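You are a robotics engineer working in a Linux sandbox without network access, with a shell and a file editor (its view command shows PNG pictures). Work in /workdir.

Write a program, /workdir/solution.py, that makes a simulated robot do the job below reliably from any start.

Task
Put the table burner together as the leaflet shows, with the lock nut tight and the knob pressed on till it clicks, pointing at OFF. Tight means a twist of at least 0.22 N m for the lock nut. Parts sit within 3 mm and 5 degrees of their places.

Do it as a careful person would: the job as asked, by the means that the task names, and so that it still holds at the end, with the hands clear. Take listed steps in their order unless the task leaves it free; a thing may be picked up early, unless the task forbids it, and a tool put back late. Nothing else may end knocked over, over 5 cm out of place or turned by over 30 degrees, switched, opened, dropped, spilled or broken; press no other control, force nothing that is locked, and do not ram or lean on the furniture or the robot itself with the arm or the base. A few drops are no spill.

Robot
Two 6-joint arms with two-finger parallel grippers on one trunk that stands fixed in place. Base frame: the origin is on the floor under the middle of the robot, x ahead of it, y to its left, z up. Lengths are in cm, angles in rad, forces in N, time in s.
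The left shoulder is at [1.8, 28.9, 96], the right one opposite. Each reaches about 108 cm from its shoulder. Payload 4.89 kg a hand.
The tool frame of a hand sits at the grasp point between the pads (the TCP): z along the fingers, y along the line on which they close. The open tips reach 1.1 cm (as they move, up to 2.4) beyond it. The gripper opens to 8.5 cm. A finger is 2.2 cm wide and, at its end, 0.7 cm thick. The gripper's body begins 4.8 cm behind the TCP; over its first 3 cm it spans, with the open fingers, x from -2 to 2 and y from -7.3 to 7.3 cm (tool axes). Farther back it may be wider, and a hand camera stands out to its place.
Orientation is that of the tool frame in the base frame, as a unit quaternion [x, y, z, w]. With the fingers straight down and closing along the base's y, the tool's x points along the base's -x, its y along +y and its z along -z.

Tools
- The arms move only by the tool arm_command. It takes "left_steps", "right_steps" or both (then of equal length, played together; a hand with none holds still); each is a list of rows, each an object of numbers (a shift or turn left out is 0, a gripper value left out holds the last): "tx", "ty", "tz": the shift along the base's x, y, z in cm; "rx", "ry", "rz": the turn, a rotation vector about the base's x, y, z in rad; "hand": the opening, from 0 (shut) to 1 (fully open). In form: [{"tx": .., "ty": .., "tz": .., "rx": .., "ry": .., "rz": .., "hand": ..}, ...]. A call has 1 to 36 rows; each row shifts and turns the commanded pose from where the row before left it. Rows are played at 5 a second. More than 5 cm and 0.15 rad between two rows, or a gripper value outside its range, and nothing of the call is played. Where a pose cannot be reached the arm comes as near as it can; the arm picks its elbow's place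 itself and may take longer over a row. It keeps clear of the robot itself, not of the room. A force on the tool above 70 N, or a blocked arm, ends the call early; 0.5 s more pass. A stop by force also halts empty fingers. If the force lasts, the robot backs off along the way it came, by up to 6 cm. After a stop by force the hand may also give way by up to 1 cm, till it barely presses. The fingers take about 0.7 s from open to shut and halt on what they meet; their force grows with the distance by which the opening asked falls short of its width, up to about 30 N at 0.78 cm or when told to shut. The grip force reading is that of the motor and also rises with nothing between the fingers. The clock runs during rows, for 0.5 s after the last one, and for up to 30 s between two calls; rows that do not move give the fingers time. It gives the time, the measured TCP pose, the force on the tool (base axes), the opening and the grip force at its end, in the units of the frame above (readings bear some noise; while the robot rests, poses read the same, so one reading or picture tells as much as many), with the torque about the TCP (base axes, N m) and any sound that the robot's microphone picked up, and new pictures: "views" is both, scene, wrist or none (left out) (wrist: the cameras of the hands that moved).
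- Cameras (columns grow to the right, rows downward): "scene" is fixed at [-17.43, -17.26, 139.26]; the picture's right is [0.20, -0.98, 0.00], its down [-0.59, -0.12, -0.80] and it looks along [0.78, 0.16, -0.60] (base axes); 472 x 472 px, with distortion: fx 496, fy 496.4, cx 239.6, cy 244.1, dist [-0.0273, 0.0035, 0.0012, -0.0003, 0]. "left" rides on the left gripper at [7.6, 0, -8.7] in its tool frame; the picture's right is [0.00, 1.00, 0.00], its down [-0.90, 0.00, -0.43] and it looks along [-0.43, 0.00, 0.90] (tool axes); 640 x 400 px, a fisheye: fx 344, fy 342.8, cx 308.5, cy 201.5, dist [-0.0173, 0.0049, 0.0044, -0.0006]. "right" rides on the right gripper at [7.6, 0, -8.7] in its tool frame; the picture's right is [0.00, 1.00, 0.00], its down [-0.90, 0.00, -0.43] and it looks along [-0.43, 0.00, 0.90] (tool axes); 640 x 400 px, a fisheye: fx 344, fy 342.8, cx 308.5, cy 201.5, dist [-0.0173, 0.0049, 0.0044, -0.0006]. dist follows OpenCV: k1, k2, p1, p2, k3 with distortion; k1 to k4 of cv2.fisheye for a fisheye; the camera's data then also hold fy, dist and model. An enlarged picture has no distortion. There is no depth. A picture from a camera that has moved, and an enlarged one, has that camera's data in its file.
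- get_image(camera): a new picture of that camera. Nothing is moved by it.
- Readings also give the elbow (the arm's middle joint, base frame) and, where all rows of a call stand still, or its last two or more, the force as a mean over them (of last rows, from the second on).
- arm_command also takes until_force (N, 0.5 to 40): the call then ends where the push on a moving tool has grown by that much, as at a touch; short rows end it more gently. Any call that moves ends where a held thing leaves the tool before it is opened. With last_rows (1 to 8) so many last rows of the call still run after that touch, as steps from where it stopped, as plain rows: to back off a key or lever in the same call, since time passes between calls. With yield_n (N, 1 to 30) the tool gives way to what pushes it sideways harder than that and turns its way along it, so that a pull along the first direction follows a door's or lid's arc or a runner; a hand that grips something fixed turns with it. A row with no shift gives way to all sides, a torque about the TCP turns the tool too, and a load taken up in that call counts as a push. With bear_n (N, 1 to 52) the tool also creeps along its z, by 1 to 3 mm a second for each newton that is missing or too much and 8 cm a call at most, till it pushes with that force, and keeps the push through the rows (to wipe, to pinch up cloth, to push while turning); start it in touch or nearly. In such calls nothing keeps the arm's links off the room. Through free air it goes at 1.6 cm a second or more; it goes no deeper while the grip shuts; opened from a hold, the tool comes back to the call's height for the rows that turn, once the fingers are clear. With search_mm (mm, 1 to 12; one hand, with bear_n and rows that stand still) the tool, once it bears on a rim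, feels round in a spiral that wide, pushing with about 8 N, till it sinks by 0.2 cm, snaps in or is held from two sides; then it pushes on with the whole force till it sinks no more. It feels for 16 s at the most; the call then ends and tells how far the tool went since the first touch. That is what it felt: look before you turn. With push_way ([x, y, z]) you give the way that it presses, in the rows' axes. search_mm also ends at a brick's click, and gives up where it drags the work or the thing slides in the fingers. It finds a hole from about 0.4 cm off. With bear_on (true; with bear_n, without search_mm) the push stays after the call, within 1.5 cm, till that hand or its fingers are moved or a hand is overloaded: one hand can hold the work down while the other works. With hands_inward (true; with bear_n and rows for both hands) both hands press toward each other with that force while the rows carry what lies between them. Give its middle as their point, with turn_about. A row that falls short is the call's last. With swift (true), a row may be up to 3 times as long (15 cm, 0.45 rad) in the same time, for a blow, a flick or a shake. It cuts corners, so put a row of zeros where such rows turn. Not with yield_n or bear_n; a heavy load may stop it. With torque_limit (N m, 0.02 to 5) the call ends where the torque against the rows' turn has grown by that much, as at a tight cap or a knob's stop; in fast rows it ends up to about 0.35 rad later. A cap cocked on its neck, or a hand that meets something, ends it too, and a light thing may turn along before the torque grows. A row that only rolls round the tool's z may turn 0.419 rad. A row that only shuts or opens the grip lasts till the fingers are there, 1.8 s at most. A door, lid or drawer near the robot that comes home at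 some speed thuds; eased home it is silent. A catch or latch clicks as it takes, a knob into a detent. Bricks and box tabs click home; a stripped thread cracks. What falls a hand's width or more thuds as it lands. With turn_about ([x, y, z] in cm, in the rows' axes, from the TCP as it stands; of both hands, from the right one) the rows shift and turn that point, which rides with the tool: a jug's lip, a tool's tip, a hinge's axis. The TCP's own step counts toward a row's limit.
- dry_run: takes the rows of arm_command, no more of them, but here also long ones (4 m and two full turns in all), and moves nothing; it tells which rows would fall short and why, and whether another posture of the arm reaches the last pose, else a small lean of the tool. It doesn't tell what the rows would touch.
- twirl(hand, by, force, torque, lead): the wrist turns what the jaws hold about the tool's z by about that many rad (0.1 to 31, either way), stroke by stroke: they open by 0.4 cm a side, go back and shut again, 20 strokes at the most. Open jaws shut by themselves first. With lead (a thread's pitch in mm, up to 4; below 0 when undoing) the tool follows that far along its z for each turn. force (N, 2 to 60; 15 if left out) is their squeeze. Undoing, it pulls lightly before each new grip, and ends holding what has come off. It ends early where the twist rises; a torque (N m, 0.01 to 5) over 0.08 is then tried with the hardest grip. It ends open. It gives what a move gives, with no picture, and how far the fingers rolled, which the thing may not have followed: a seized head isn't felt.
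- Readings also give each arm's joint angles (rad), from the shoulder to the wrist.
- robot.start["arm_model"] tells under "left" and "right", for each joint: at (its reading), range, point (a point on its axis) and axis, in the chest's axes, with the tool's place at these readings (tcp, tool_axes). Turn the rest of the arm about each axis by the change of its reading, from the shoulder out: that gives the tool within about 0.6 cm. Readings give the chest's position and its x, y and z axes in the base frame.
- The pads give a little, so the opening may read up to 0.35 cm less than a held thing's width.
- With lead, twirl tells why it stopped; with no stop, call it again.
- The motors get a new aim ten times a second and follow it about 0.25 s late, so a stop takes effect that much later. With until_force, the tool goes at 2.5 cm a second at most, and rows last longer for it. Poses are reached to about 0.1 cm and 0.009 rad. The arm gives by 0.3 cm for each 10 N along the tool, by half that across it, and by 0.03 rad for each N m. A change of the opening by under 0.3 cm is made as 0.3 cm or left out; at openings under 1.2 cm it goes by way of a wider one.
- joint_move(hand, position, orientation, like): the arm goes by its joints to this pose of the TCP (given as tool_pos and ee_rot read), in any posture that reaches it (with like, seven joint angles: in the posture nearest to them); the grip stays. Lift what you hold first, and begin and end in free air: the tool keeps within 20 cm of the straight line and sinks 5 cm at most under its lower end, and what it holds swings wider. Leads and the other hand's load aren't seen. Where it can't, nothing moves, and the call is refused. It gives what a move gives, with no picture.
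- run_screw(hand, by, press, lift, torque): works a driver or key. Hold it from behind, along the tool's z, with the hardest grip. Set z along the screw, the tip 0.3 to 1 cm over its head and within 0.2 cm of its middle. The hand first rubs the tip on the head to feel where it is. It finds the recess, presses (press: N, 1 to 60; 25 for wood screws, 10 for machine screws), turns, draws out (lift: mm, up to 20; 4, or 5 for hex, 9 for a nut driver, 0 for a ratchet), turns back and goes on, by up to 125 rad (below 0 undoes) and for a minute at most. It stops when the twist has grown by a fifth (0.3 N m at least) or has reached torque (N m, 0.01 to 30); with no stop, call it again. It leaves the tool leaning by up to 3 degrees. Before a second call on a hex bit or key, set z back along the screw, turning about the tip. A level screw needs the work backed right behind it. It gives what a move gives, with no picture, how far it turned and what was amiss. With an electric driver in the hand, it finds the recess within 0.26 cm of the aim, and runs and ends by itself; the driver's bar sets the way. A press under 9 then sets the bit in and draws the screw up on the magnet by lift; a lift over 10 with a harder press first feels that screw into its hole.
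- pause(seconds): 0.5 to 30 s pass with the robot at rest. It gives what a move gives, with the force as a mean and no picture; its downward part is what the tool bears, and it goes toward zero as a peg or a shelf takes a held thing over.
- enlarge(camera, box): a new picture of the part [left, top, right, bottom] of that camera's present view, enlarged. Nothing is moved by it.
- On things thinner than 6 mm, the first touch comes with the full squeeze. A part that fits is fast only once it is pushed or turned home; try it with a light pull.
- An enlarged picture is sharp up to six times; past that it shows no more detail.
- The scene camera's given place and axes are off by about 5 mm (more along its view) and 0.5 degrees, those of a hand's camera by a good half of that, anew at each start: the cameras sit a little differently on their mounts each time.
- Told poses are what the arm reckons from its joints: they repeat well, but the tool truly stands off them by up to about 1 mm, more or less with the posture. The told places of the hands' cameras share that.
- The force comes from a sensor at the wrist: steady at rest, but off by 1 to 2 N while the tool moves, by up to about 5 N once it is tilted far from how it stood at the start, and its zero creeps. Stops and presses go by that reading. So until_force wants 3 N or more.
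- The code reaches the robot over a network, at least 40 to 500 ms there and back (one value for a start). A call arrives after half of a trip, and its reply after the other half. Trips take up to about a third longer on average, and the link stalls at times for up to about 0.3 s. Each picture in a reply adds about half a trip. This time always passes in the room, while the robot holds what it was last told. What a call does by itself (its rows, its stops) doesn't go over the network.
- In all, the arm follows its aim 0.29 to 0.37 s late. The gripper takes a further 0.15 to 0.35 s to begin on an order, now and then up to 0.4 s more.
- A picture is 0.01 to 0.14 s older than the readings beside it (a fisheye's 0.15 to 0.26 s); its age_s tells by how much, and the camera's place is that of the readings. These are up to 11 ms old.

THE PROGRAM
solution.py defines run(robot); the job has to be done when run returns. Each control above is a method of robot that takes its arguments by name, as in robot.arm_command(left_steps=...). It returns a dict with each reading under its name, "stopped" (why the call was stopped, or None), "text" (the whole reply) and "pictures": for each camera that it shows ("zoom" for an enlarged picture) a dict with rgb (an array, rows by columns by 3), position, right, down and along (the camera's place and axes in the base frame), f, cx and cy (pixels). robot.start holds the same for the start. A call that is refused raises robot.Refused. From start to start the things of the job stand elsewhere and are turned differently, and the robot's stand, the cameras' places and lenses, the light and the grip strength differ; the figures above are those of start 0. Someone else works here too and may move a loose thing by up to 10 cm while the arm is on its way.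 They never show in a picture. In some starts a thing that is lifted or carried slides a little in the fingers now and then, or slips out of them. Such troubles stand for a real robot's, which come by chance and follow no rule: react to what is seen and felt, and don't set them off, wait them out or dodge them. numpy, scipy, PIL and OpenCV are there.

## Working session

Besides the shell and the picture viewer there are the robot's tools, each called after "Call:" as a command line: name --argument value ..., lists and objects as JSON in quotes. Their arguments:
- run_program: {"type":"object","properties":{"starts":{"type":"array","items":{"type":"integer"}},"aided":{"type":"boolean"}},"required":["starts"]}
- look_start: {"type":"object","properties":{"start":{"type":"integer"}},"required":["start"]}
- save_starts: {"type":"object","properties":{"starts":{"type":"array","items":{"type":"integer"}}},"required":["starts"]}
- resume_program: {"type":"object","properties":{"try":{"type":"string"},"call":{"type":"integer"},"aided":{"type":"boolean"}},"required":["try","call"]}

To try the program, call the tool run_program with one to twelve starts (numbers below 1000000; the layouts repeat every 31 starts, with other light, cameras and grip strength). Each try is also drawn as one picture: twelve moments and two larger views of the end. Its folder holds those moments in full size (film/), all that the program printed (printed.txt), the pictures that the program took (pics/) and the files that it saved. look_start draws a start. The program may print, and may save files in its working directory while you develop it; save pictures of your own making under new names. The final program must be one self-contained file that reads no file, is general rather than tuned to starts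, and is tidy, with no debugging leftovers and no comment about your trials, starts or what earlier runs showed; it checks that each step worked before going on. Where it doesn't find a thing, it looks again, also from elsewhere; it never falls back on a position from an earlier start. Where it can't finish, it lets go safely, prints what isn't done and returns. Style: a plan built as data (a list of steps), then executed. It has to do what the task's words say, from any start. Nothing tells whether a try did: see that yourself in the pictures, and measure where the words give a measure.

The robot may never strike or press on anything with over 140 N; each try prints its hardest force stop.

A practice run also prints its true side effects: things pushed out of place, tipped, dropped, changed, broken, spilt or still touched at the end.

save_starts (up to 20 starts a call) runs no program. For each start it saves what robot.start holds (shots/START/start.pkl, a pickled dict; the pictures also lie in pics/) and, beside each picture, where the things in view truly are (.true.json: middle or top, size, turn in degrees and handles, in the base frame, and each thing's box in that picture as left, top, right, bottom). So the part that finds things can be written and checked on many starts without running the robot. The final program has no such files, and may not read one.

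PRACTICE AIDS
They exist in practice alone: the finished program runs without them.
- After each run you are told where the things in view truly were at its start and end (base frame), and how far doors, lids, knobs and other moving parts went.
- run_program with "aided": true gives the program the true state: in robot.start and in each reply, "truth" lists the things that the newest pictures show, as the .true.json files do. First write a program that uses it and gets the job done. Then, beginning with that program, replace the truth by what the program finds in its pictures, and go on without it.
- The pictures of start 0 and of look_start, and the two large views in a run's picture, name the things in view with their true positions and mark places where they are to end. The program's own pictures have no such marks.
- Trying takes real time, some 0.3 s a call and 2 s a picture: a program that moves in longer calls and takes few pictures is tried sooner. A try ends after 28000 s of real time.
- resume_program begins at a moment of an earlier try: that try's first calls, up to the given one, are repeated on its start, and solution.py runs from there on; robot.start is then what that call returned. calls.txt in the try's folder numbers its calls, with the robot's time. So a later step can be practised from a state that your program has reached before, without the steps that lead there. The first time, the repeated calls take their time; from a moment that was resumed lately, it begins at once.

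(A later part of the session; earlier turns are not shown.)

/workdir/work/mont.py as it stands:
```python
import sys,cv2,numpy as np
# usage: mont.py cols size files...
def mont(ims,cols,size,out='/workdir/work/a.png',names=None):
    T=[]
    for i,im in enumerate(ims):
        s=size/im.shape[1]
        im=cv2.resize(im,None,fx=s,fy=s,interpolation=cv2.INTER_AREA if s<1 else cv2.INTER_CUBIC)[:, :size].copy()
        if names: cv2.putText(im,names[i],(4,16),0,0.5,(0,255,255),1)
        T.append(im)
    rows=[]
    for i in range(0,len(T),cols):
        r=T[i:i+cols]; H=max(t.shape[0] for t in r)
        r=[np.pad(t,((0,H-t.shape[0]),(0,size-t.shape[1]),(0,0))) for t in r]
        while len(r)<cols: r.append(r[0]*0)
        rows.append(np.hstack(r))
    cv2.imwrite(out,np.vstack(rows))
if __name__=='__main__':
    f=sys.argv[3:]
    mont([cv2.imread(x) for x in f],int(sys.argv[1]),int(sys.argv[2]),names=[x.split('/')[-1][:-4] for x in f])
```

View /workdir/work/a.png

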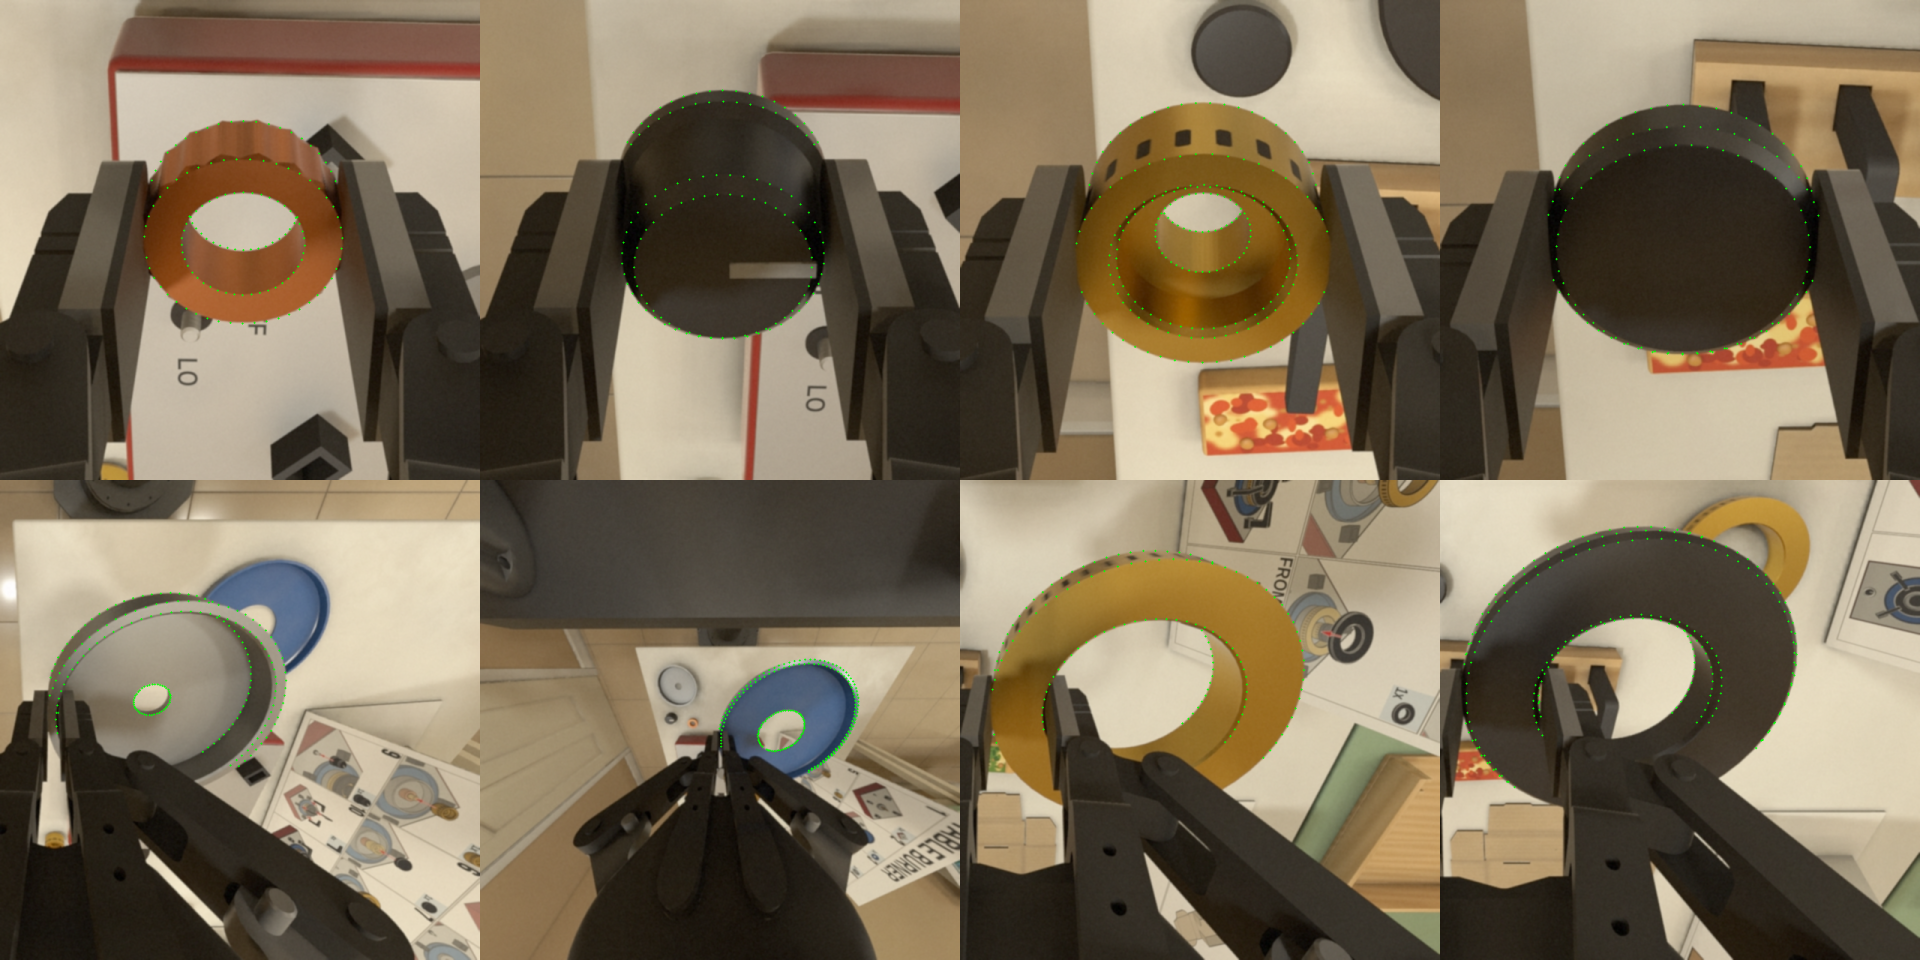

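```bash
cd /workdir && ls -la . src work runs && cat src/a_geometry.py
```

```text
.:
total 40
drwxr-xr-x  8 agent agent 4096 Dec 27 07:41 .
drwxr-xr-x 22 root  root  4096 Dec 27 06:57 ..
drwxr-xr-x  2 agent agent 4096 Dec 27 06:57 pics
drwxr-xr-x  9 agent agent 4096 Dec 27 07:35 runs
drwxr-xr-x 33 agent agent 4096 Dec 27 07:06 shots
-rw-r--r--  1 agent agent 4796 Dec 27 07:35 solution.py
drwxr-xr-x  2 agent agent 4096 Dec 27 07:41 src
drwxr-xr-x  3 agent agent 4096 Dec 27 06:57 start0
drwxr-xr-x  2 agent agent 4096 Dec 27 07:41 work

runs:
total 36
drwxr-xr-x 9 agent agent 4096 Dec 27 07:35 .
drwxr-xr-x 8 agent agent 4096 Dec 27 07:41 ..
drwxr-xr-x 4 agent agent 4096 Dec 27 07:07 003_start7
drwxr-xr-x 3 agent agent 4096 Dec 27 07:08 004_start30
drwxr-xr-x 4 agent agent 4096 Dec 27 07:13 005_start22
drwxr-xr-x 4 agent agent 4096 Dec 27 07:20 006_start22
drwxr-xr-x 4 agent agent 4096 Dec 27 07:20 006_start5
drwxr-xr-x 4 agent agent 4096 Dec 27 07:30 007_start22
drwxr-xr-x 4 agent agent 4096 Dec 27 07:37 008_start22

src:
total 40
drwxr-xr-x 2 agent agent  4096 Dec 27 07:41 .
drwxr-xr-x 8 agent agent  4096 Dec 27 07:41 ..
-rw-r--r-- 1 agent agent 12610 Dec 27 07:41 a_geometry.py
-rw-r--r-- 1 agent agent 13174 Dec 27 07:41 b_vision.py

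work:
total 16004
drwxr-xr-x 2 agent agent    4096 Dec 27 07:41 .
drwxr-xr-x 8 agent agent    4096 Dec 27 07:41 ..
-rw-r--r-- 1 agent agent   25784 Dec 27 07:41 _ab.py
-rw-r--r-- 1 agent agent 2144599 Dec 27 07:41 a.png
-rw-r--r-- 1 agent agent 2857045 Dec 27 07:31 b.png
-rw-r--r-- 1 agent agent    3869 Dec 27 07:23 dev.py
-rw-r--r-- 1 agent agent    1284 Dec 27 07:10 e1.py
-rw-r--r-- 1 agent agent    1438 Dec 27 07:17 e2.py
-rw-r--r-- 1 agent agent    1737 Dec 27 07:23 e3.py
-rw-r--r-- 1 agent agent     927 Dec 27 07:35 e4.py
-rw-r--r-- 1 agent agent    1069 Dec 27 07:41 lib.py
-rw-r--r-- 1 agent agent    1289 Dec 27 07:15 m1.py
-rw-r--r-- 1 agent agent    1463 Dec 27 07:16 m2.py
-rw-r--r-- 1 agent agent    1606 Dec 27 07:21 m3.py
-rw-r--r-- 1 agent agent    1207 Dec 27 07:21 m4.py
-rw-r--r-- 1 agent agent    1098 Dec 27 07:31 m5.py
-rw-r--r-- 1 agent agent     912 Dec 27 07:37 m6.py
-rw-r--r-- 1 agent agent     847 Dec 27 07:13 mont.py
-rw-r--r-- 1 agent agent     615 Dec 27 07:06 sheet.py
-rw-r--r-- 1 agent agent 4257362 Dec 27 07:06 sheet0.png
-rw-r--r-- 1 agent agent 4460632 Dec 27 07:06 sheet1.png
-rw-r--r-- 1 agent agent 2555156 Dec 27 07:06 sheet2.png
-rw-r--r-- 1 agent agent    1069 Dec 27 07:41 t1.py
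-rw-r--r-- 1 agent agent    3489 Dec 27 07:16 vis0.py
"""Puts the table burner together with the right hand, guided by that hand's camera.

Lengths are in cm, angles in degrees unless named otherwise, poses are 4 x 4 matrices.
"""
from dataclasses import dataclass, replace

import cv2
import numpy as np
from scipy.spatial.transform import Rotation

# ---------------------------------------------------------------------------------------------
# Poses
# ---------------------------------------------------------------------------------------------

DOWN = np.diag([-1.0, 1.0, -1.0, 1.0])


def shift(x=0.0, y=0.0, z=0.0):
    pose = np.eye(4)
    pose[:3, 3] = x, y, z
    return pose


def turn(axis, degrees):
    pose = np.eye(4)
    pose[:3, :3] = Rotation.from_euler(axis, degrees, degrees=True).as_matrix()
    return pose


def twist(values):
    """The pose(s) of a shift followed by a rotation vector in degrees."""
    values = np.asarray(values, float)
    pose = np.tile(np.eye(4), values.shape[:-1] + (1, 1))
    pose[..., :3, :3] = Rotation.from_rotvec(np.radians(values[..., 3:])).as_matrix()
    pose[..., :3, 3] = values[..., :3]
    return pose


def untwist(pose):
    return np.r_[pose[:3, 3], np.degrees(Rotation.from_matrix(pose[:3, :3]).as_rotvec())]


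def inverse(pose):
    return np.linalg.inv(pose)


def apply(pose, points):
    return np.asarray(points, float) @ np.swapaxes(pose[..., :3, :3], -1, -2) + (
        pose[:3, 3] if pose.ndim == 2 else pose[:, None, :3, 3])


def place(pose):
    return pose[:3, 3].copy()


def moved_to(pose, point):
    return shift(*(np.asarray(point) - place(pose))) @ pose


def heading(pose):
    return np.degrees(np.arctan2(pose[1, 0], pose[0, 0]))


def lean(pose):
    return np.degrees(np.arccos(np.clip(pose[2, 2], -1, 1)))


def wrap(degrees):
    return (degrees + 180.0) % 360.0 - 180.0


def apart(a, b):
    """The level distance between two poses."""
    return float(np.linalg.norm(a[:2, 3] - b[:2, 3]))


# ---------------------------------------------------------------------------------------------
# Shapes: the edges that show in a picture and the solid that hides them
# ---------------------------------------------------------------------------------------------

def circle(radius, z, count=None, centre=(0.0, 0.0)):
    """Edge samples of a level circle, each a point and a tangent."""
    angle = np.linspace(0, 2 * np.pi, count or int(36 + 9 * radius), endpoint=False)
    cos, sin, zero = np.cos(angle), np.sin(angle), np.zeros_like(angle)
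    return np.c_[centre[0] + radius * cos, centre[1] + radius * sin, zero + z, -sin, cos, zero]


def line(start, end, gap=0.2):
    start, end = np.array(start, float), np.array(end, float)
    length = np.linalg.norm(end - start)
    count = max(2, round(length / gap))
    margin = min(0.3, 0.15 / length)
    points = start + np.linspace(margin, 1 - margin, count)[:, None] * (end - start)
    return np.c_[points, np.tile((end - start) / length, (count, 1))]


def loop(corners, gap=0.2):
    return np.vstack([line(a, b, gap) for a, b in zip(corners, corners[1:] + corners[:1])])


def rectangle(x, y, z):
    return [(x, y, z), (-x, y, z), (-x, -y, z), (x, -y, z)]


def carried(pose, edges):
    return np.c_[apply(pose, edges[:, :3]), edges[:, 3:] @ pose[:3, :3].T]


class Section:
    """A polygon in a plane that tells which points lie inside it."""
    GRID = 0.02

    def __init__(self, corners):
        corners = np.array(corners, float)
        self.low = corners.min(0) - 0.1
        cells = np.round((corners - self.low) / self.GRID).astype(np.int32)
        mask = np.zeros(cells.max(0)[::-1] + 5, np.uint8)
        cv2.fillPoly(mask, [cells], 1)
        self.mask = cv2.erode(mask, np.ones((3, 3), np.uint8)).astype(bool)

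    def holds(self, a, b):
        column = np.clip(np.round((a - self.low[0]) / self.GRID), 0, self.mask.shape[1] - 1)
        row = np.clip(np.round((b - self.low[1]) / self.GRID), 0, self.mask.shape[0] - 1)
        return self.mask[row.astype(int), column.astype(int)]


class Round:
    """A turned part, by its profile of (radius, height) corners; its origin is under its middle."""
    symmetric = True

    def __init__(self, profile, rims, colour, face):
        self.section = Section([(r if r else -0.1, z) for r, z in profile])
        self.radius, self.height = np.max(profile, axis=0)
        self.edges = np.vstack([circle(*profile[index]) for index in rims])
        self.colour = colour
        self.face = np.vstack([circle(r, z, 9)[:, :3] for r, z in face])
        self.middle = np.array([0.0, 0.0, self.height / 2])
        self.boxes = None

    def holds(self, points):
        return self.section.holds(np.hypot(points[..., 0], points[..., 1]), points[..., 2])

    def distance(self, points):
        return np.maximum(np.hypot(points[:, 0], points[:, 1]) - self.radius, points[:, 2] - self.height)


def box_distance(points, middle, half):
    return (np.abs(points - middle) - half).max(-1)


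class Support:
    """An L-shaped pan support; its origin is under its leg and its arm points along x."""
    symmetric = False
    colour = "black"
    HALF = 0.6
    OUTLINE = [(-1.0, 0.0), (-1.0, 6.9), (-0.85, 7.25), (-0.5, 7.4), (5.7, 7.4), (5.8, 7.3), (5.8, 6.5),
               (5.7, 6.42), (1.35, 5.75), (1.0, 5.35), (1.0, 0.0)]

    def __init__(self):
        self.section = Section(self.OUTLINE)
        sides = [loop([(x, y, z) for x, z in self.OUTLINE], 0.25) for y in (-self.HALF, self.HALF)]
        across = [line((x, -self.HALF, z), (x, self.HALF, z), 0.05)
                  for x, z in [(-1.0, 0.0), (1.0, 0.0), (5.77, 7.37)]]
        self.edges = np.vstack(sides + across)
        self.face = np.array([(x, 0.0, 7.4) for x in np.linspace(0, 5.2, 8)]
                             + [(-1.0, 0.0, z) for z in np.linspace(2.6, 6.4, 6)])
        self.middle = np.array([2.0, 0.0, 4.4])
        self.radius, self.height = 4.6, 7.4

    def holds(self, points):
        return (np.abs(points[..., 1]) < self.HALF - 0.02) & self.section.holds(points[..., 0], points[..., 2])

    def distance(self, points):
        return box_distance(points, (2.4, 0, 3.7), (3.4, self.HALF, 3.7))


class Block:
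    """The drying block; its origin is on the table under the middle of its row of slots."""
    symmetric = False
    colour = "wood"
    SLOTS = [shift(0.0, y, 0.6) @ turn("y", 2.0) for y in (-6.6, -2.2, 2.2, 6.6)]
    MIDDLE, HALF = np.array([1.1, 0.0, 1.2]), np.array([3.0, 8.8, 1.2])

    def __init__(self):
        boxes = [loop(rectangle(3.0, 8.8, z), 0.4) for z in (0.0, 2.4)]
        self.edges = carried(shift(1.1), np.vstack(boxes))
        self.face = np.array([(x, y, 2.4) for x in (-1.4, 1.0, 3.4) for y in (-8.2, -4.4, 0.0, 4.4, 8.2)])
        self.middle = np.array([1.5, 0.0, 4.0])
        self.radius, self.height = 10.5, 2.4

    def holds(self, points):
        return self.distance(points) < -0.02

    def distance(self, points):
        return box_distance(points, self.MIDDLE, self.HALF)


class Body:
    """The burner body; its origin is on its top plate under the stem, and OFF lies along y."""
    symmetric = False
    colour = "black"
    HEIGHT = 6.0
    SPINDLE = shift(0.0, -12.82, 0.0)
    SOCKET_TOP = 1.8
    SOCKETS = [turn("z", angle) @ shift(10.5) @ turn("z", 180) for angle in (45, 135, -45, -135)]
    MIDDLE, HALF = np.array([0.0, -2.5, -3.0]), np.array([11.5, 13.5, 3.0])
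    BOSS = [(-0.1, 0.0), (2.97, 0.0), (2.97, 0.63), (2.8, 0.8), (0.9, 0.8), (0.9, 2.2), (0.7, 2.4),
            (0.7, 3.45), (0.55, 3.6), (-0.1, 3.6)]

    def __init__(self):
        self.section = Section(self.BOSS)
        outer, inner = (1.452, 1.052), (1.035, 0.635)
        socket = np.vstack([loop(rectangle(*outer, self.SOCKET_TOP)), loop(rectangle(*inner, self.SOCKET_TOP), 0.3),
                            loop(rectangle(*outer, 0.0), 0.3)]
                           + [line((x, y, 0.0), (x, y, z), 0.4) for x, y, z in rectangle(*outer, self.SOCKET_TOP)])
        self.edges = np.vstack([carried(pose, socket) for pose in self.SOCKETS]
                               + [circle(2.8, 0.8), circle(0.55, 3.6, 20),
                                  circle(0.9, 0.13, 30, self.SPINDLE[:2, 3])])
        self.face = np.vstack([apply(pose, rectangle(1.2, 0.8, self.SOCKET_TOP)) for pose in self.SOCKETS])
        self.middle = np.zeros(3)
        self.radius, self.height = 12.0, 3.6

    def holds(self, points):
        inside = box_distance(points, self.MIDDLE, self.HALF) < -0.03
        inside |= self.section.holds(np.hypot(points[..., 0], points[..., 1]), points[..., 2])
        x, y = np.abs(points[..., 0]), np.abs(points[..., 1])
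        along, across = np.abs((x + y) * 0.5 ** 0.5 - 10.5), np.abs(x - y) * 0.5 ** 0.5
        return inside | ((along < 1.43) & (across < 1.03) & ((along > 1.06) | (across > 0.66))
                         & (np.abs(points[..., 2] - 0.89) < 0.89))

    def distance(self, points):
        solids = [(self.MIDDLE, self.HALF), ((0, 0, 1.8), (0.9, 0.9, 1.8)), ((0, -12.8, 0.7), (0.4, 0.4, 0.7)),
                  ((0, 12.0, -3.0), (7.0, 1.5, 0.8))]
        sockets = [box_distance(apply(inverse(pose), points), (0, 0, 0.9), (1.45, 1.05, 0.9)) for pose in self.SOCKETS]
        return np.min([box_distance(points, *solid) for solid in solids] + sockets, axis=0)


def fingertip(width):
    """How far the fingertips reach beyond the TCP at this opening."""
    return 2.42 - 5.715 * (1 - np.sqrt(1 - ((width / 2 - 0.62) / 5.715) ** 2))


class Gripper:
    """The hand at one opening, in the tool's frame."""

    def __init__(self, width):
        self.half, self.tip = width / 2, fingertip(width)

    def holds(self, points):
        x, y, back = np.abs(points[..., 0]), np.abs(points[..., 1]) - self.half, self.tip - points[..., 2]
        finger = (x < 1.2) & (y > -0.05) & (y < 1.5) & (back > -0.1)
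        link = (x < 2.1) & (back > 3.7) & (y < 2.4 + 0.8 * (back - 3.7)) & (y > -0.1 - 0.8 * np.maximum(back - 4.8, 0))
        return finger | (link & (y < 6.5)) | ((x < 3.7) & (y + self.half < 4.4) & (points[..., 2] < -7.0))

    def surface(self):
        """Points on the outside of the fingers, the links, the palm and the camera."""
        finger = [(x, self.half + y, self.tip - back) for x in np.linspace(-1.1, 1.1, 5)
                  for y, back in [(0, 0), (0.7, 0), (1.35, 0.7), (1.35, 2.0), (1.4, 3.7)]]
        link = [(x, self.half + y, self.tip - back) for x in (-2, 0, 2) for y, back in [(2.4, 4.2), (4.5, 7), (6, 9)]]
        palm = [(x, y, -7.0) for x in (-3.7, 3.7) for y in (0, 2, 4)]
        camera = [(x, y, -7.0) for x in (6.0, 8.0, 10.0) for y in (0, 2.5)]
        half = np.array(finger + link + palm + camera)
        return np.vstack([half, half * (1, -1, 1)])


SHAPES = {
    "body": Body(),
    "block": Block(),
    "support": Support(),
    "drip dish": Round([(3.07, 0), (3.07, 0.25), (7.7, 0.6), (8.0, 0.8), (8.0, 1.4), (8.31, 1.4), (8.31, 0.6),
                        (7.9, 0.25), (4.0, 0)], [1, 4, 5], "blue", [(4.5, 0.35), (6.5, 0.5)]),
    "burner base": Round([(0.94, 0), (0.94, 0.5), (4.91, 0.5), (4.91, 1.9), (5.0, 2.0), (5.41, 2.0), (5.41, 0.3),
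                          (5.1, 0)], [1, 2, 4, 5, 6], "grey", [(2.0, 0.5), (3.5, 0.5)]),
    "lock nut": Round([(0.95, 0), (0.95, 1.2), (1.53, 1.2), (1.59, 1.1), (1.59, 0.1), (1.53, 0)],
                      [0, 1, 2, 4], "orange", [(1.15, 1.2), (1.3, 1.2)]),
    "small flame crown": Round([(0.75, 0.1), (0.75, 1.2), (1.3, 1.2), (1.3, 1.9), (1.4, 2.0), (1.9, 2.0), (1.9, 0.4),
                                (1.6, 0), (0.85, 0)], [0, 1, 3, 4, 5, 6], "brass", [(1.5, 2.0), (1.7, 2.0)]),
    "small enamel disc": Round([(0, 0), (0, 1.5), (1.9, 1.5), (2.1, 1.3), (2.1, 0.62), (1.22, 0.62), (1.22, 0)],
                               [2, 3, 4], "black", [(0.8, 1.5), (1.6, 1.5)]),
    "large flame crown": Round([(3.6, 0), (3.6, 2.0), (3.7, 2.1), (5.6, 2.1), (5.6, 0.7), (4.8, 0.7), (4.8, 0)],
                               [0, 2, 3, 4], "brass", [(4.2, 2.1), (5.1, 2.1)]),
    "enamel ring": Round([(3.0, 0), (3.0, 1.3), (3.2, 1.5), (5.5, 1.5), (5.7, 1.3), (5.7, 0.6), (3.48, 0.6),
                          (3.48, 0)], [0, 1, 2, 3, 4, 5], "black", [(3.8, 1.5), (5.0, 1.5)]),
    "gas knob": Round([(0, 0), (0, 2.3), (1.3, 2.3), (1.5, 2.1), (1.6, 0.6), (1.8, 0.4), (1.8, 0)],
                      [2, 3, 5, 6], "black", [(0.7, 2.3), (1.1, 2.3)]),
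}


@dataclass
class Thing:
    """A shape at a pose, with how well the last picture bore that out (0 to 1)."""
    shape: object
    pose: np.ndarray
    match: float = 0.0

    def middle(self):
        return apply(self.pose, self.shape.middle)
```

```bash
cd /workdir && cat src/b_vision.py && cat work/lib.py work/t1.py work/dev.py
```

```text
# ---------------------------------------------------------------------------------------------
# Seeing: shapes are laid over the edges and colours of a picture
# ---------------------------------------------------------------------------------------------

def camera_pose(picture):
    pose = np.eye(4)
    axes = np.c_[picture["right"], picture["down"], picture["along"]]
    pose[:3, :3] = Rotation.from_matrix(axes).as_matrix()
    pose[:3, 3] = picture["position"]
    return pose


class Lens:
    def __init__(self, picture):
        self.focal = np.array([picture["f"], picture.get("fy", picture["f"])])
        self.centre = np.array([picture["cx"], picture["cy"]])
        self.fisheye = picture["dist"] if picture.get("model") == "fisheye" else None
        self.size = np.array(picture["rgb"].shape[1::-1])

    def project(self, points):
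        if self.fisheye is None:
            return points[..., :2] / np.maximum(points[..., 2:], 0.1) * self.focal + self.centre
        radius = np.hypot(points[..., 0], points[..., 1]) + 1e-9
        angle = np.arctan2(radius, points[..., 2])
        bent = angle * np.polyval(np.r_[self.fisheye[::-1], 1.0], angle ** 2)
        return points[..., :2] * (bent / radius)[..., None] * self.focal + self.centre


class View:
    """A picture of the hand camera, with the hand as it stood."""
    WAYS = 8

    def __init__(self, picture, mount, hand):
        self.lens, self.told, self.hand = Lens(picture), camera_pose(picture), hand
        self.camera = self.told @ mount
        self.image = cv2.GaussianBlur(picture["rgb"].astype(np.float32), (0, 0), 0.8)
        sample = self.image[::4, ::4].reshape(-1, 3)
        self.white = np.median(sample[sample[:, 2] >= np.percentile(sample[:, 2], 75)], axis=0)
        self.maps = {}

    def project(self, points):
        return self.lens.project(apply(inverse(self.camera), points))

    def scale(self, point):
        """Pixels to a cm at this point."""
        return self.lens.focal[0] / np.linalg.norm(point - place(self.camera))

    def inside(self, pixels):
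        return np.all((pixels > 3) & (pixels < self.lens.size - 4), axis=-1)

    def cells(self, pixels):
        cell = np.clip(np.round(pixels), 0, self.lens.size - 1).astype(int)
        return cell[..., 1], cell[..., 0]

    def sees(self, points, things):
        """Which of the points are in the picture and hidden neither by the things nor by the hand."""
        rays = place(self.camera) - points
        length = np.linalg.norm(rays, axis=1, keepdims=True)
        steps = np.r_[np.arange(0.08, 3, 0.08), np.arange(3, 14, 0.2)]
        near = points[:, None] + np.minimum(steps, length)[..., None] * (rays / length)[:, None]
        free = self.inside(self.project(points))
        for thing in things:
            free &= ~thing.shape.holds(apply(inverse(thing.pose), near)).any(1)
        far = place(self.camera) - np.minimum(np.arange(3, 18, 0.2), length)[..., None] * (rays / length)[:, None]
        return free & ~self.hand.shape.holds(apply(inverse(self.hand.pose), far)).any(1)

    def coloured(self, colour):
        """Where the picture has this colour, as judged against its white."""
        if colour not in self.maps:
            tone = np.log(self.image / self.white + 0.05)
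            warm, red = tone[..., 0] - tone[..., 2], tone[..., 0] - tone[..., 1]
            light = np.exp(tone[..., 1])
            self.maps[colour] = {
                "blue": lambda: warm < -0.4,
                "brass": lambda: (warm > 0.45) & (red < 0.36 * warm) & (light > 0.25),
                "orange": lambda: (warm > 0.45) & (red > 0.36 * warm) & (red < 0.85 * warm),
                "wood": lambda: (warm > 0.25) & (warm < 0.95) & (red > 0.2 * warm) & (red < 0.6 * warm),
                "grey": lambda: (np.abs(warm + 0.08) < 0.25) & (light > 0.35),
                "black": lambda: (light < 0.62) & (np.abs(warm + 0.1) < 0.42),
            }[colour]()
        return self.maps[colour]

    def edge_maps(self, tolerance):
        """For each of WAYS directions, how strong an edge lies within about `tolerance` pixels."""
        if "edges" not in self.maps:
            dx, dy = (cv2.Sobel(self.image, cv2.CV_32F, *order) / 8 for order in ((1, 0), (0, 1)))
            cos, sin = (dx * dx - dy * dy).mean(2), (2 * dx * dy).mean(2)
            size = np.hypot(cos, sin) ** 0.5 / (self.image.mean(2) + 25)
            normal = np.arctan2(sin, cos) / 2
            column, row = np.meshgrid(*(np.arange(n, dtype=np.float32) for n in self.lens.size))
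            crest = np.ones(size.shape, bool)
            for side in (-1, 1):
                crest &= size >= cv2.remap(size, column + side * np.cos(normal), row + side * np.sin(normal),
                                           cv2.INTER_LINEAR)
            strength = edge_strength(size) * crest
            self.maps["edges"] = [strength * np.cos(normal - np.pi * way / self.WAYS) ** 16
                                  for way in range(self.WAYS)]
        reach = max(1, round(tolerance))
        if reach not in self.maps:
            disc = cv2.getStructuringElement(cv2.MORPH_ELLIPSE, (2 * reach + 1,) * 2)
            self.maps[reach] = np.array([cv2.GaussianBlur(cv2.dilate(way.astype(np.float32), disc), (0, 0), reach * 0.7)
                                         for way in self.maps["edges"]])
        return self.maps[reach]

    def edge_score(self, poses, edges, tolerance):
        """How well the edges fit the picture at each of the poses."""
        relative = inverse(self.camera) @ poses
        pixels = self.lens.project(apply(relative, edges[:, :3]))
        ahead = self.lens.project(apply(relative, edges[:, :3] + 0.05 * edges[:, 3:])) - pixels
        way = np.round(np.arctan2(-ahead[..., 0], ahead[..., 1]) / np.pi * self.WAYS).astype(int) % self.WAYS
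        return (self.edge_maps(tolerance)[(way,) + self.cells(pixels)] * self.inside(pixels)).mean(-1)

    def crossings(self, pixels, normals, reach):
        """Offsets and strengths of the edges met along each normal."""
        offsets = np.arange(-reach - 1, reach + 1.01, 0.5)
        profile = 0
        for aside in (-1.5, 0, 1.5):
            at = pixels[:, None] + offsets[:, None] * normals[:, None] + aside * (normals[:, None, ::-1] * (1, -1))
            at = at.astype(np.float32)
            profile = profile + cv2.remap(self.image, at[..., 0], at[..., 1], cv2.INTER_LINEAR,
                                          borderMode=cv2.BORDER_REPLICATE) / 3
        slope = np.sqrt(np.square(profile[:, 2:] - profile[:, :-2]).mean(2))
        before, here, after = slope[:, :-2], slope[:, 1:-1], slope[:, 2:]
        peak = (here > before) & (here >= after)
        fine = 0.25 * (before - after) / np.minimum(before - 2 * here + after, -1e-6) * peak
        return offsets[2:-2] + fine, peak * edge_strength(here / (profile[:, 2:-2].mean(2) + 25))


def edge_strength(contrast):
    return np.clip((contrast - 0.012) / 0.035, 0, 1)


def visible_edges(view, thing, others):
    edges = thing.shape.edges
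    return edges[view.sees(apply(thing.pose, edges[:, :3]), [thing] + list(others))]


def colour_share(view, thing, others=()):
    """The share of the thing's visible face that has its colour."""
    points = apply(thing.pose, thing.shape.face)
    points = points[view.sees(points, others)]
    if len(points) < 3:
        return 0.0
    return float(view.coloured(thing.shape.colour)[view.cells(view.project(points))].mean())


def refine(views, thing, spread, others=(), start=None, widths=(4, 2, 1.2, 0.8), mount_spread=None):
    """Fits the thing's pose, and if asked the camera's mount, to the edges in the views.

    `spread` is how far the pose may differ from the thing's, along and about its own axes.
    Returns the fitted thing and the change of the mount.
    """
    prior = np.r_[spread, np.zeros(6) if mount_spread is None else mount_spread]
    free = np.flatnonzero(prior)
    stiffness = np.diag(prior[free] ** -2.0)
    state = np.r_[np.zeros(6) if start is None else start, np.zeros(6)]
    shown = [visible_edges(view, replace(thing, pose=thing.pose @ twist(state[:6])), others) for view in views]
    sights = [(view, edges) for view, edges in zip(views, shown) if len(edges)]
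    if sum(map(len, shown)) < 12:
        return replace(thing, match=0.0), np.eye(4)

    def pixels(values, ahead=0.0):
        pose = thing.pose @ twist(values[:6])
        return [view.lens.project(apply(inverse(view.camera @ twist(values[6:])) @ pose,
                                        edges[:, :3] + ahead * edges[:, 3:])) for view, edges in sights]

    for width in widths:
        now = pixels(state)
        normals = [(b - a)[:, ::-1] * (1, -1) for a, b in zip(now, pixels(state, 0.02))]
        normals = [n / (np.linalg.norm(n, axis=1, keepdims=True) + 1e-12) for n in normals]
        found = [view.crossings(p, n, int(3 * width) + 1) for (view, _), p, n in zip(sights, now, normals)]
        offset, strength = (np.vstack(part) for part in zip(*found))
        slopes = np.array([((np.vstack(pixels(state + 1e-3 * np.eye(12)[i])) - np.vstack(now))
                            * np.vstack(normals)).sum(1) / 1e-3 for i in free]).T
        step = np.zeros(len(free))
        for _ in range(8):
            pull = strength * np.exp(-0.5 * ((offset - (slopes @ step)[:, None]) / width) ** 2)
            total = pull.sum(1)
            aim, weight = (pull * offset).sum(1) / (total + 1e-9), total / (total + 0.2) / (2 + width)
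            step = np.linalg.solve(slopes.T @ (slopes * weight[:, None]) + stiffness,
                                   slopes.T @ (weight * aim) - stiffness @ state[free])
        state[free] += step
    close = np.sqrt(strength) * np.exp(-0.5 * ((offset - (slopes @ step)[:, None]) / 1.3) ** 2)
    return Thing(thing.shape, thing.pose @ twist(state[:6]), float(close.max(1).mean())), twist(state[6:])


def track(view, thing, spread, others=()):
    """Finds the thing near its pose: tries many poses within the spread and refines the best."""
    spread = np.array(spread, float)
    edges = visible_edges(view, thing, others)
    if len(edges) < 12:
        return replace(thing, match=0.0)
    edges = edges[::max(1, len(edges) // 120)]
    random = np.random.default_rng(0)
    tolerance = np.clip(view.scale(thing.middle()) * spread[:3].max() / 12, 1, 7)
    trials = random.normal(size=(3000, 6)) * spread * random.uniform(0.2, 1.2, (3000, 1))
    starts = [np.zeros(6)]
    score = view.edge_score(thing.pose @ twist(trials), edges, tolerance)
    for _ in range(4):
        best = trials[score.argmax()]
        nearby = best + random.normal(size=(300, 6)) * spread / 6
        starts.append(nearby[view.edge_score(thing.pose @ twist(nearby), edges, tolerance).argmax()])
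        score[np.linalg.norm((trials - best) / np.maximum(spread, 1e-9), axis=1) < 0.6] = 0
    widths = (1.5 * tolerance + 1, tolerance / 2 + 1, 1.5, 1.0)
    fits = [refine([view], thing, spread, others, start, widths)[0] for start in starts]
    best = max(fits, key=lambda fit: fit.match)
    return refine([view], thing, spread, others, untwist(inverse(thing.pose) @ best.pose), (1.2, 0.8))[0]


def search(view, shape, height, headings=(0.0,), others=(), count=3):
    """The best places in the whole view for the shape standing upright at this height."""
    pitch = 0.3 if shape.symmetric else 0.6
    eye = place(view.camera)
    x, y = np.meshgrid(np.arange(15, 105, pitch), np.arange(-35, 30, pitch))
    spots = np.c_[x.ravel(), y.ravel(), np.full(x.size, height)]
    spots = spots[view.inside(view.project(spots + shape.middle * (0, 0, 1)))]
    painted = view.coloured(shape.colour)
    tolerance = view.lens.focal[0] / (eye[2] - height) * pitch * 0.5
    upper = shape.edges[shape.edges[:, 2] > (shape.height - 0.25 if shape.symmetric else 1.0)]
    upper = upper[::max(1, len(upper) // 50)]
    poses, scores = [], []
    for angle in headings:
        turned = turn("z", angle)
        face = apply(turned, shape.face)
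        kept = spots[painted[view.cells(view.project(spots[:, None] + face[::5]))].mean(1) > 0.2]
        share = painted[view.cells(view.project(kept[:, None] + face))].mean(1)
        kept, share = kept[share > 0.35], share[share > 0.35]
        trial = np.tile(turned, (len(kept), 1, 1))
        trial[:, :3, 3] = kept
        poses.append(trial)
        scores.append(view.edge_score(trial, upper, tolerance) * (0.5 + 0.5 * share))
    poses, scores = np.vstack(poses), np.concatenate(scores)
    spread = (0.5, 0.5, 0.4, 0, 0, 0 if shape.symmetric else 4)
    found = []
    while len(found) < count and len(scores) and scores.max() > 0.15:
        pose = poses[scores.argmax()]
        scores[np.linalg.norm(poses[:, :2, 3] - pose[:2, 3], axis=1) < 1.5] = 0
        thing = refine([view], Thing(shape, pose), spread, others, widths=(2 * tolerance, tolerance, 1.0))[0]
        seen = len(visible_edges(view, thing, others)) / len(shape.edges)
        trust = (0.5 + 0.5 * colour_share(view, thing, others)) * min(1.0, seen / 0.45)
        found.append(replace(thing, match=thing.match * trust))
    return sorted(found, key=lambda thing: -thing.match)


import pickle,json,glob,time
src=''.join(open(f).read() for f in sorted(glob.glob('/workdir/src/[ab]_*.py')))
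exec(compile(src,'/workdir/work/_ab.py','exec')); open('/workdir/work/_ab.py','w').write(src)
from mont import mont
np.set_printoptions(precision=2,suppress=True,linewidth=170)
def toolpose(p,q):
    T=np.eye(4); T[:3,:3]=Rotation.from_quat(q).as_matrix(); T[:3,3]=p; return T
def overlay(view,things,others=(),im=None,k=1):
    if im is None: im=cv2.resize((255*(view.image[...,::-1]/255)**.75).astype(np.uint8),None,fx=k,fy=k,interpolation=cv2.INTER_CUBIC)
    for t in things:
        for u in view.project(apply(t.pose,visible_edges(view,t,others)[:,:3])):
            u=np.round((u+.5)*k-.5).astype(int); cv2.circle(im,tuple(map(int,u)),1,(0,255,0),-1)
    return im
def truth(s):
    T={}
    for c in ['scene','left','right']:
        for x in json.load(open(f'/workdir/shots/{s}/pics/000_{c}.true.json'))['things']:
            if x['name']=='pan support': T.setdefault('sup',{})[round(x['centre'][1])]=x
            else: T[x['name']]=x
    return T
from lib import *
D=pickle.load(open('/workdir/runs/007_start22/shots.pkl','rb')); S={s['name']:s for s in D['shots']}
mount=twist([-0.134,0.205,-0.306,*np.degrees([0.005,0.006,0.])])
G={'lock nut':(0,3.1,.25),'gas knob':(0,3.0,.7),'small flame crown':(0,3.8,.8),'small enamel disc':(0,4.2,.6),
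       'burner base':(5.15,.5,.9),'drip dish':(8.15,.35,.7),'large flame crown':(4.5,2.2,1.0),'enamel ring':(4.25,2.9,.9)}
def V(s):
    T=np.eye(4); T[:3,:3]=s['pose'][1]; T[:3,3]=s['pose'][0]
    return View(s,mount,Thing(Gripper(s['width']),T))
ims=[]
for n,(off,w,zt) in G.items():
    nm=n.replace(' ','_'); v=V(S[nm+'_pre']); t0=time.time()
    t=track(v,Thing(SHAPES[n],shift(*D['T'][n]['centre'][:2],74)),(.6,.6,.1,0,0,0)); print(n,place(t.pose),round(t.match,2),colour_share(v,t),round(time.time()-t0,2))
    v=V(S[nm+'_h']); e=Thing(SHAPES[n],shift(*(place(v.hand.pose)+[0,off,-zt-fingertip(w)])))
    t=track(v,e,(.4,.3,.4,6,6,0)); print('   hand',untwist(inverse(e.pose)@t.pose),round(t.match,2),colour_share(v,t))
    ims.append(overlay(v,[t]))
mont(ims,4,480)
import numpy as np, cv2, pickle
from scipy.spatial.transform import Rotation as Rot
DOWN=np.diag([-1.,1,-1])
def Rz(a): return Rot.from_euler('z',a,degrees=True).as_matrix()
def Ry(a): return Rot.from_euler('y',a,degrees=True).as_matrix()
class D:
    def __init__(s,robot):
        s.r=robot; s.last=robot.start; s.T={}; s.note(robot.start); s.shots=[]
    def note(s,r):
        if 'right_tool_pos' in r: s.last=r
        for t in r.get('truth',[]) or []:
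            if t['name']=='pan support':
                s.T.setdefault('sup',{})[round(t['centre'][1])]=t
            else: s.T[t['name']]=t
        return r
    def pose(s,h='right'):
        return np.array(s.last[h+'_tool_pos']),Rot.from_quat(s.last[h+'_ee_rot']).as_matrix()
    def go(s,p,R=None,h='right',hand=None,step=4.0,**kw):
        p0,R0=s.pose(h)
        if R is None: R=R0
        d=np.array(p,float)-p0; w=Rot.from_matrix(R@R0.T).as_rotvec()
        n=int(max(1,np.ceil(np.linalg.norm(d)/step),np.ceil(np.linalg.norm(w)/0.14)))
        row=dict(zip(['tx','ty','tz','rx','ry','rz'],map(float,np.r_[d,w]/n)))
        if hand is not None: row['hand']=hand
        while n>0:
            k=min(n,36); n-=k
            r=s.note(s.r.arm_command(**{h+'_steps':[row]*k},**kw))
            if r['stopped']: print('STOP',r['stopped']); break
        return r
    def cam(s,h='right'):
        p,R=s.pose(h); return p+R@[7.6,0,-8.7]
    def pic(s,name,h='right'):
        r=s.note(s.r.get_image(camera=h)); p=r['pictures'][h]; s.keep(name,p); s.full=p; return p
    def keep(s,name,p):
        q=dict(p); q['name']=name; q['pose']=s.pose(); q['width']=s.last['right_width']; s.shots.append(q)
        cv2.imwrite(name+'.png',p['rgb'][...,::-1])
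    def proj(s,p,X):
        v=np.atleast_2d(X)-p['position']; c=np.c_[v@p['right'],v@p['down'],v@p['along']]
        if p.get('model')=='fisheye':
            r=np.hypot(c[:,0],c[:,1]); t=np.arctan2(r,c[:,2]); k=p['dist']
            td=t*(1+k[0]*t**2+k[1]*t**4+k[2]*t**6+k[3]*t**8)
            return np.c_[p['cx']+p['f']*td*c[:,0]/r,p['cy']+p['fy']*td*c[:,1]/r]
        return np.c_[p['cx']+p['f']*c[:,0]/c[:,2],p['cy']+p['f']*c[:,1]/c[:,2]]
    def zoom(s,name,X,rad,h='right',full=None):
        p=full or s.full; u=s.proj(p,X)[0]; e=p['f']*rad/np.linalg.norm(np.array(X)-p['position'])
        H,W=p['rgb'].shape[:2]
        box=[int(max(0,u[0]-e*W/H)),int(max(0,u[1]-e)),int(min(W,u[0]+e*W/H)),int(min(H,u[1]+e))]
        r=s.note(s.r.enlarge(camera=h,box=box)); z=r['pictures']['zoom']; s.keep(name,z)
        print(name,box,z['rgb'].shape,z['f'],z['cx'],z['cy'],z['along'],r['text'][:80]); return z
    def aim(s,X,dist,yaw=0,pitch=0):
        R=Rz(yaw)@Ry(pitch)@DOWN
        al=R@np.array([-0.43,0,0.903]); c=np.array(X)-al*dist
        return s.go(c-R@[7.6,0,-8.7],R)
    def save(s): pickle.dump(dict(shots=s.shots,T=s.T),open('shots.pkl','wb'))
    def park(s):
        p,R=s.pose('left'); s.go(p+[0,0,18],h='left'); s.go([35,50,125],h='left')
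LOG=open('log.txt','a')
def print(*a):
    LOG.write(' '.join(str(x) for x in a)+'\n'); LOG.flush()
def tip(w): return 2.42-5.715*(1-np.sqrt(1-((w/2-.62)/5.715)**2))
def still(d,n=2,**k): return d.note(d.r.arm_command(right_steps=[dict(tz=0,**k)]*n))
def st(d):
    r=d.last; return (r['right_tool_pos'],r['right_ft_force'],r['right_wrist_torque'],r['right_width'],r['right_gripper_force'])
def zoomat(d,name,X,rad,h='right'):
    p,R=d.pose(h); full=dict(d.r.start['pictures'][h])
    full['position']=p+R@[7.6,0,-8.7]; full['right']=R@[0,1,0]; full['down']=R@[-.903,0,-.43]; full['along']=R@[-.43,0,.903]
    u=d.proj(full,X)[0]; e=344*rad/np.linalg.norm(np.array(X)-full['position'])
    box=[int(max(0,u[0]-e)),int(max(0,u[1]-e)),int(min(640,u[0]+e)),int(min(400,u[1]+e))]
    r=d.note(d.r.enlarge(camera=h,box=box)); z=r['pictures']['zoom']; d.keep(name,z); print(name,box,z['f'],z['cx'],z['cy'])
```

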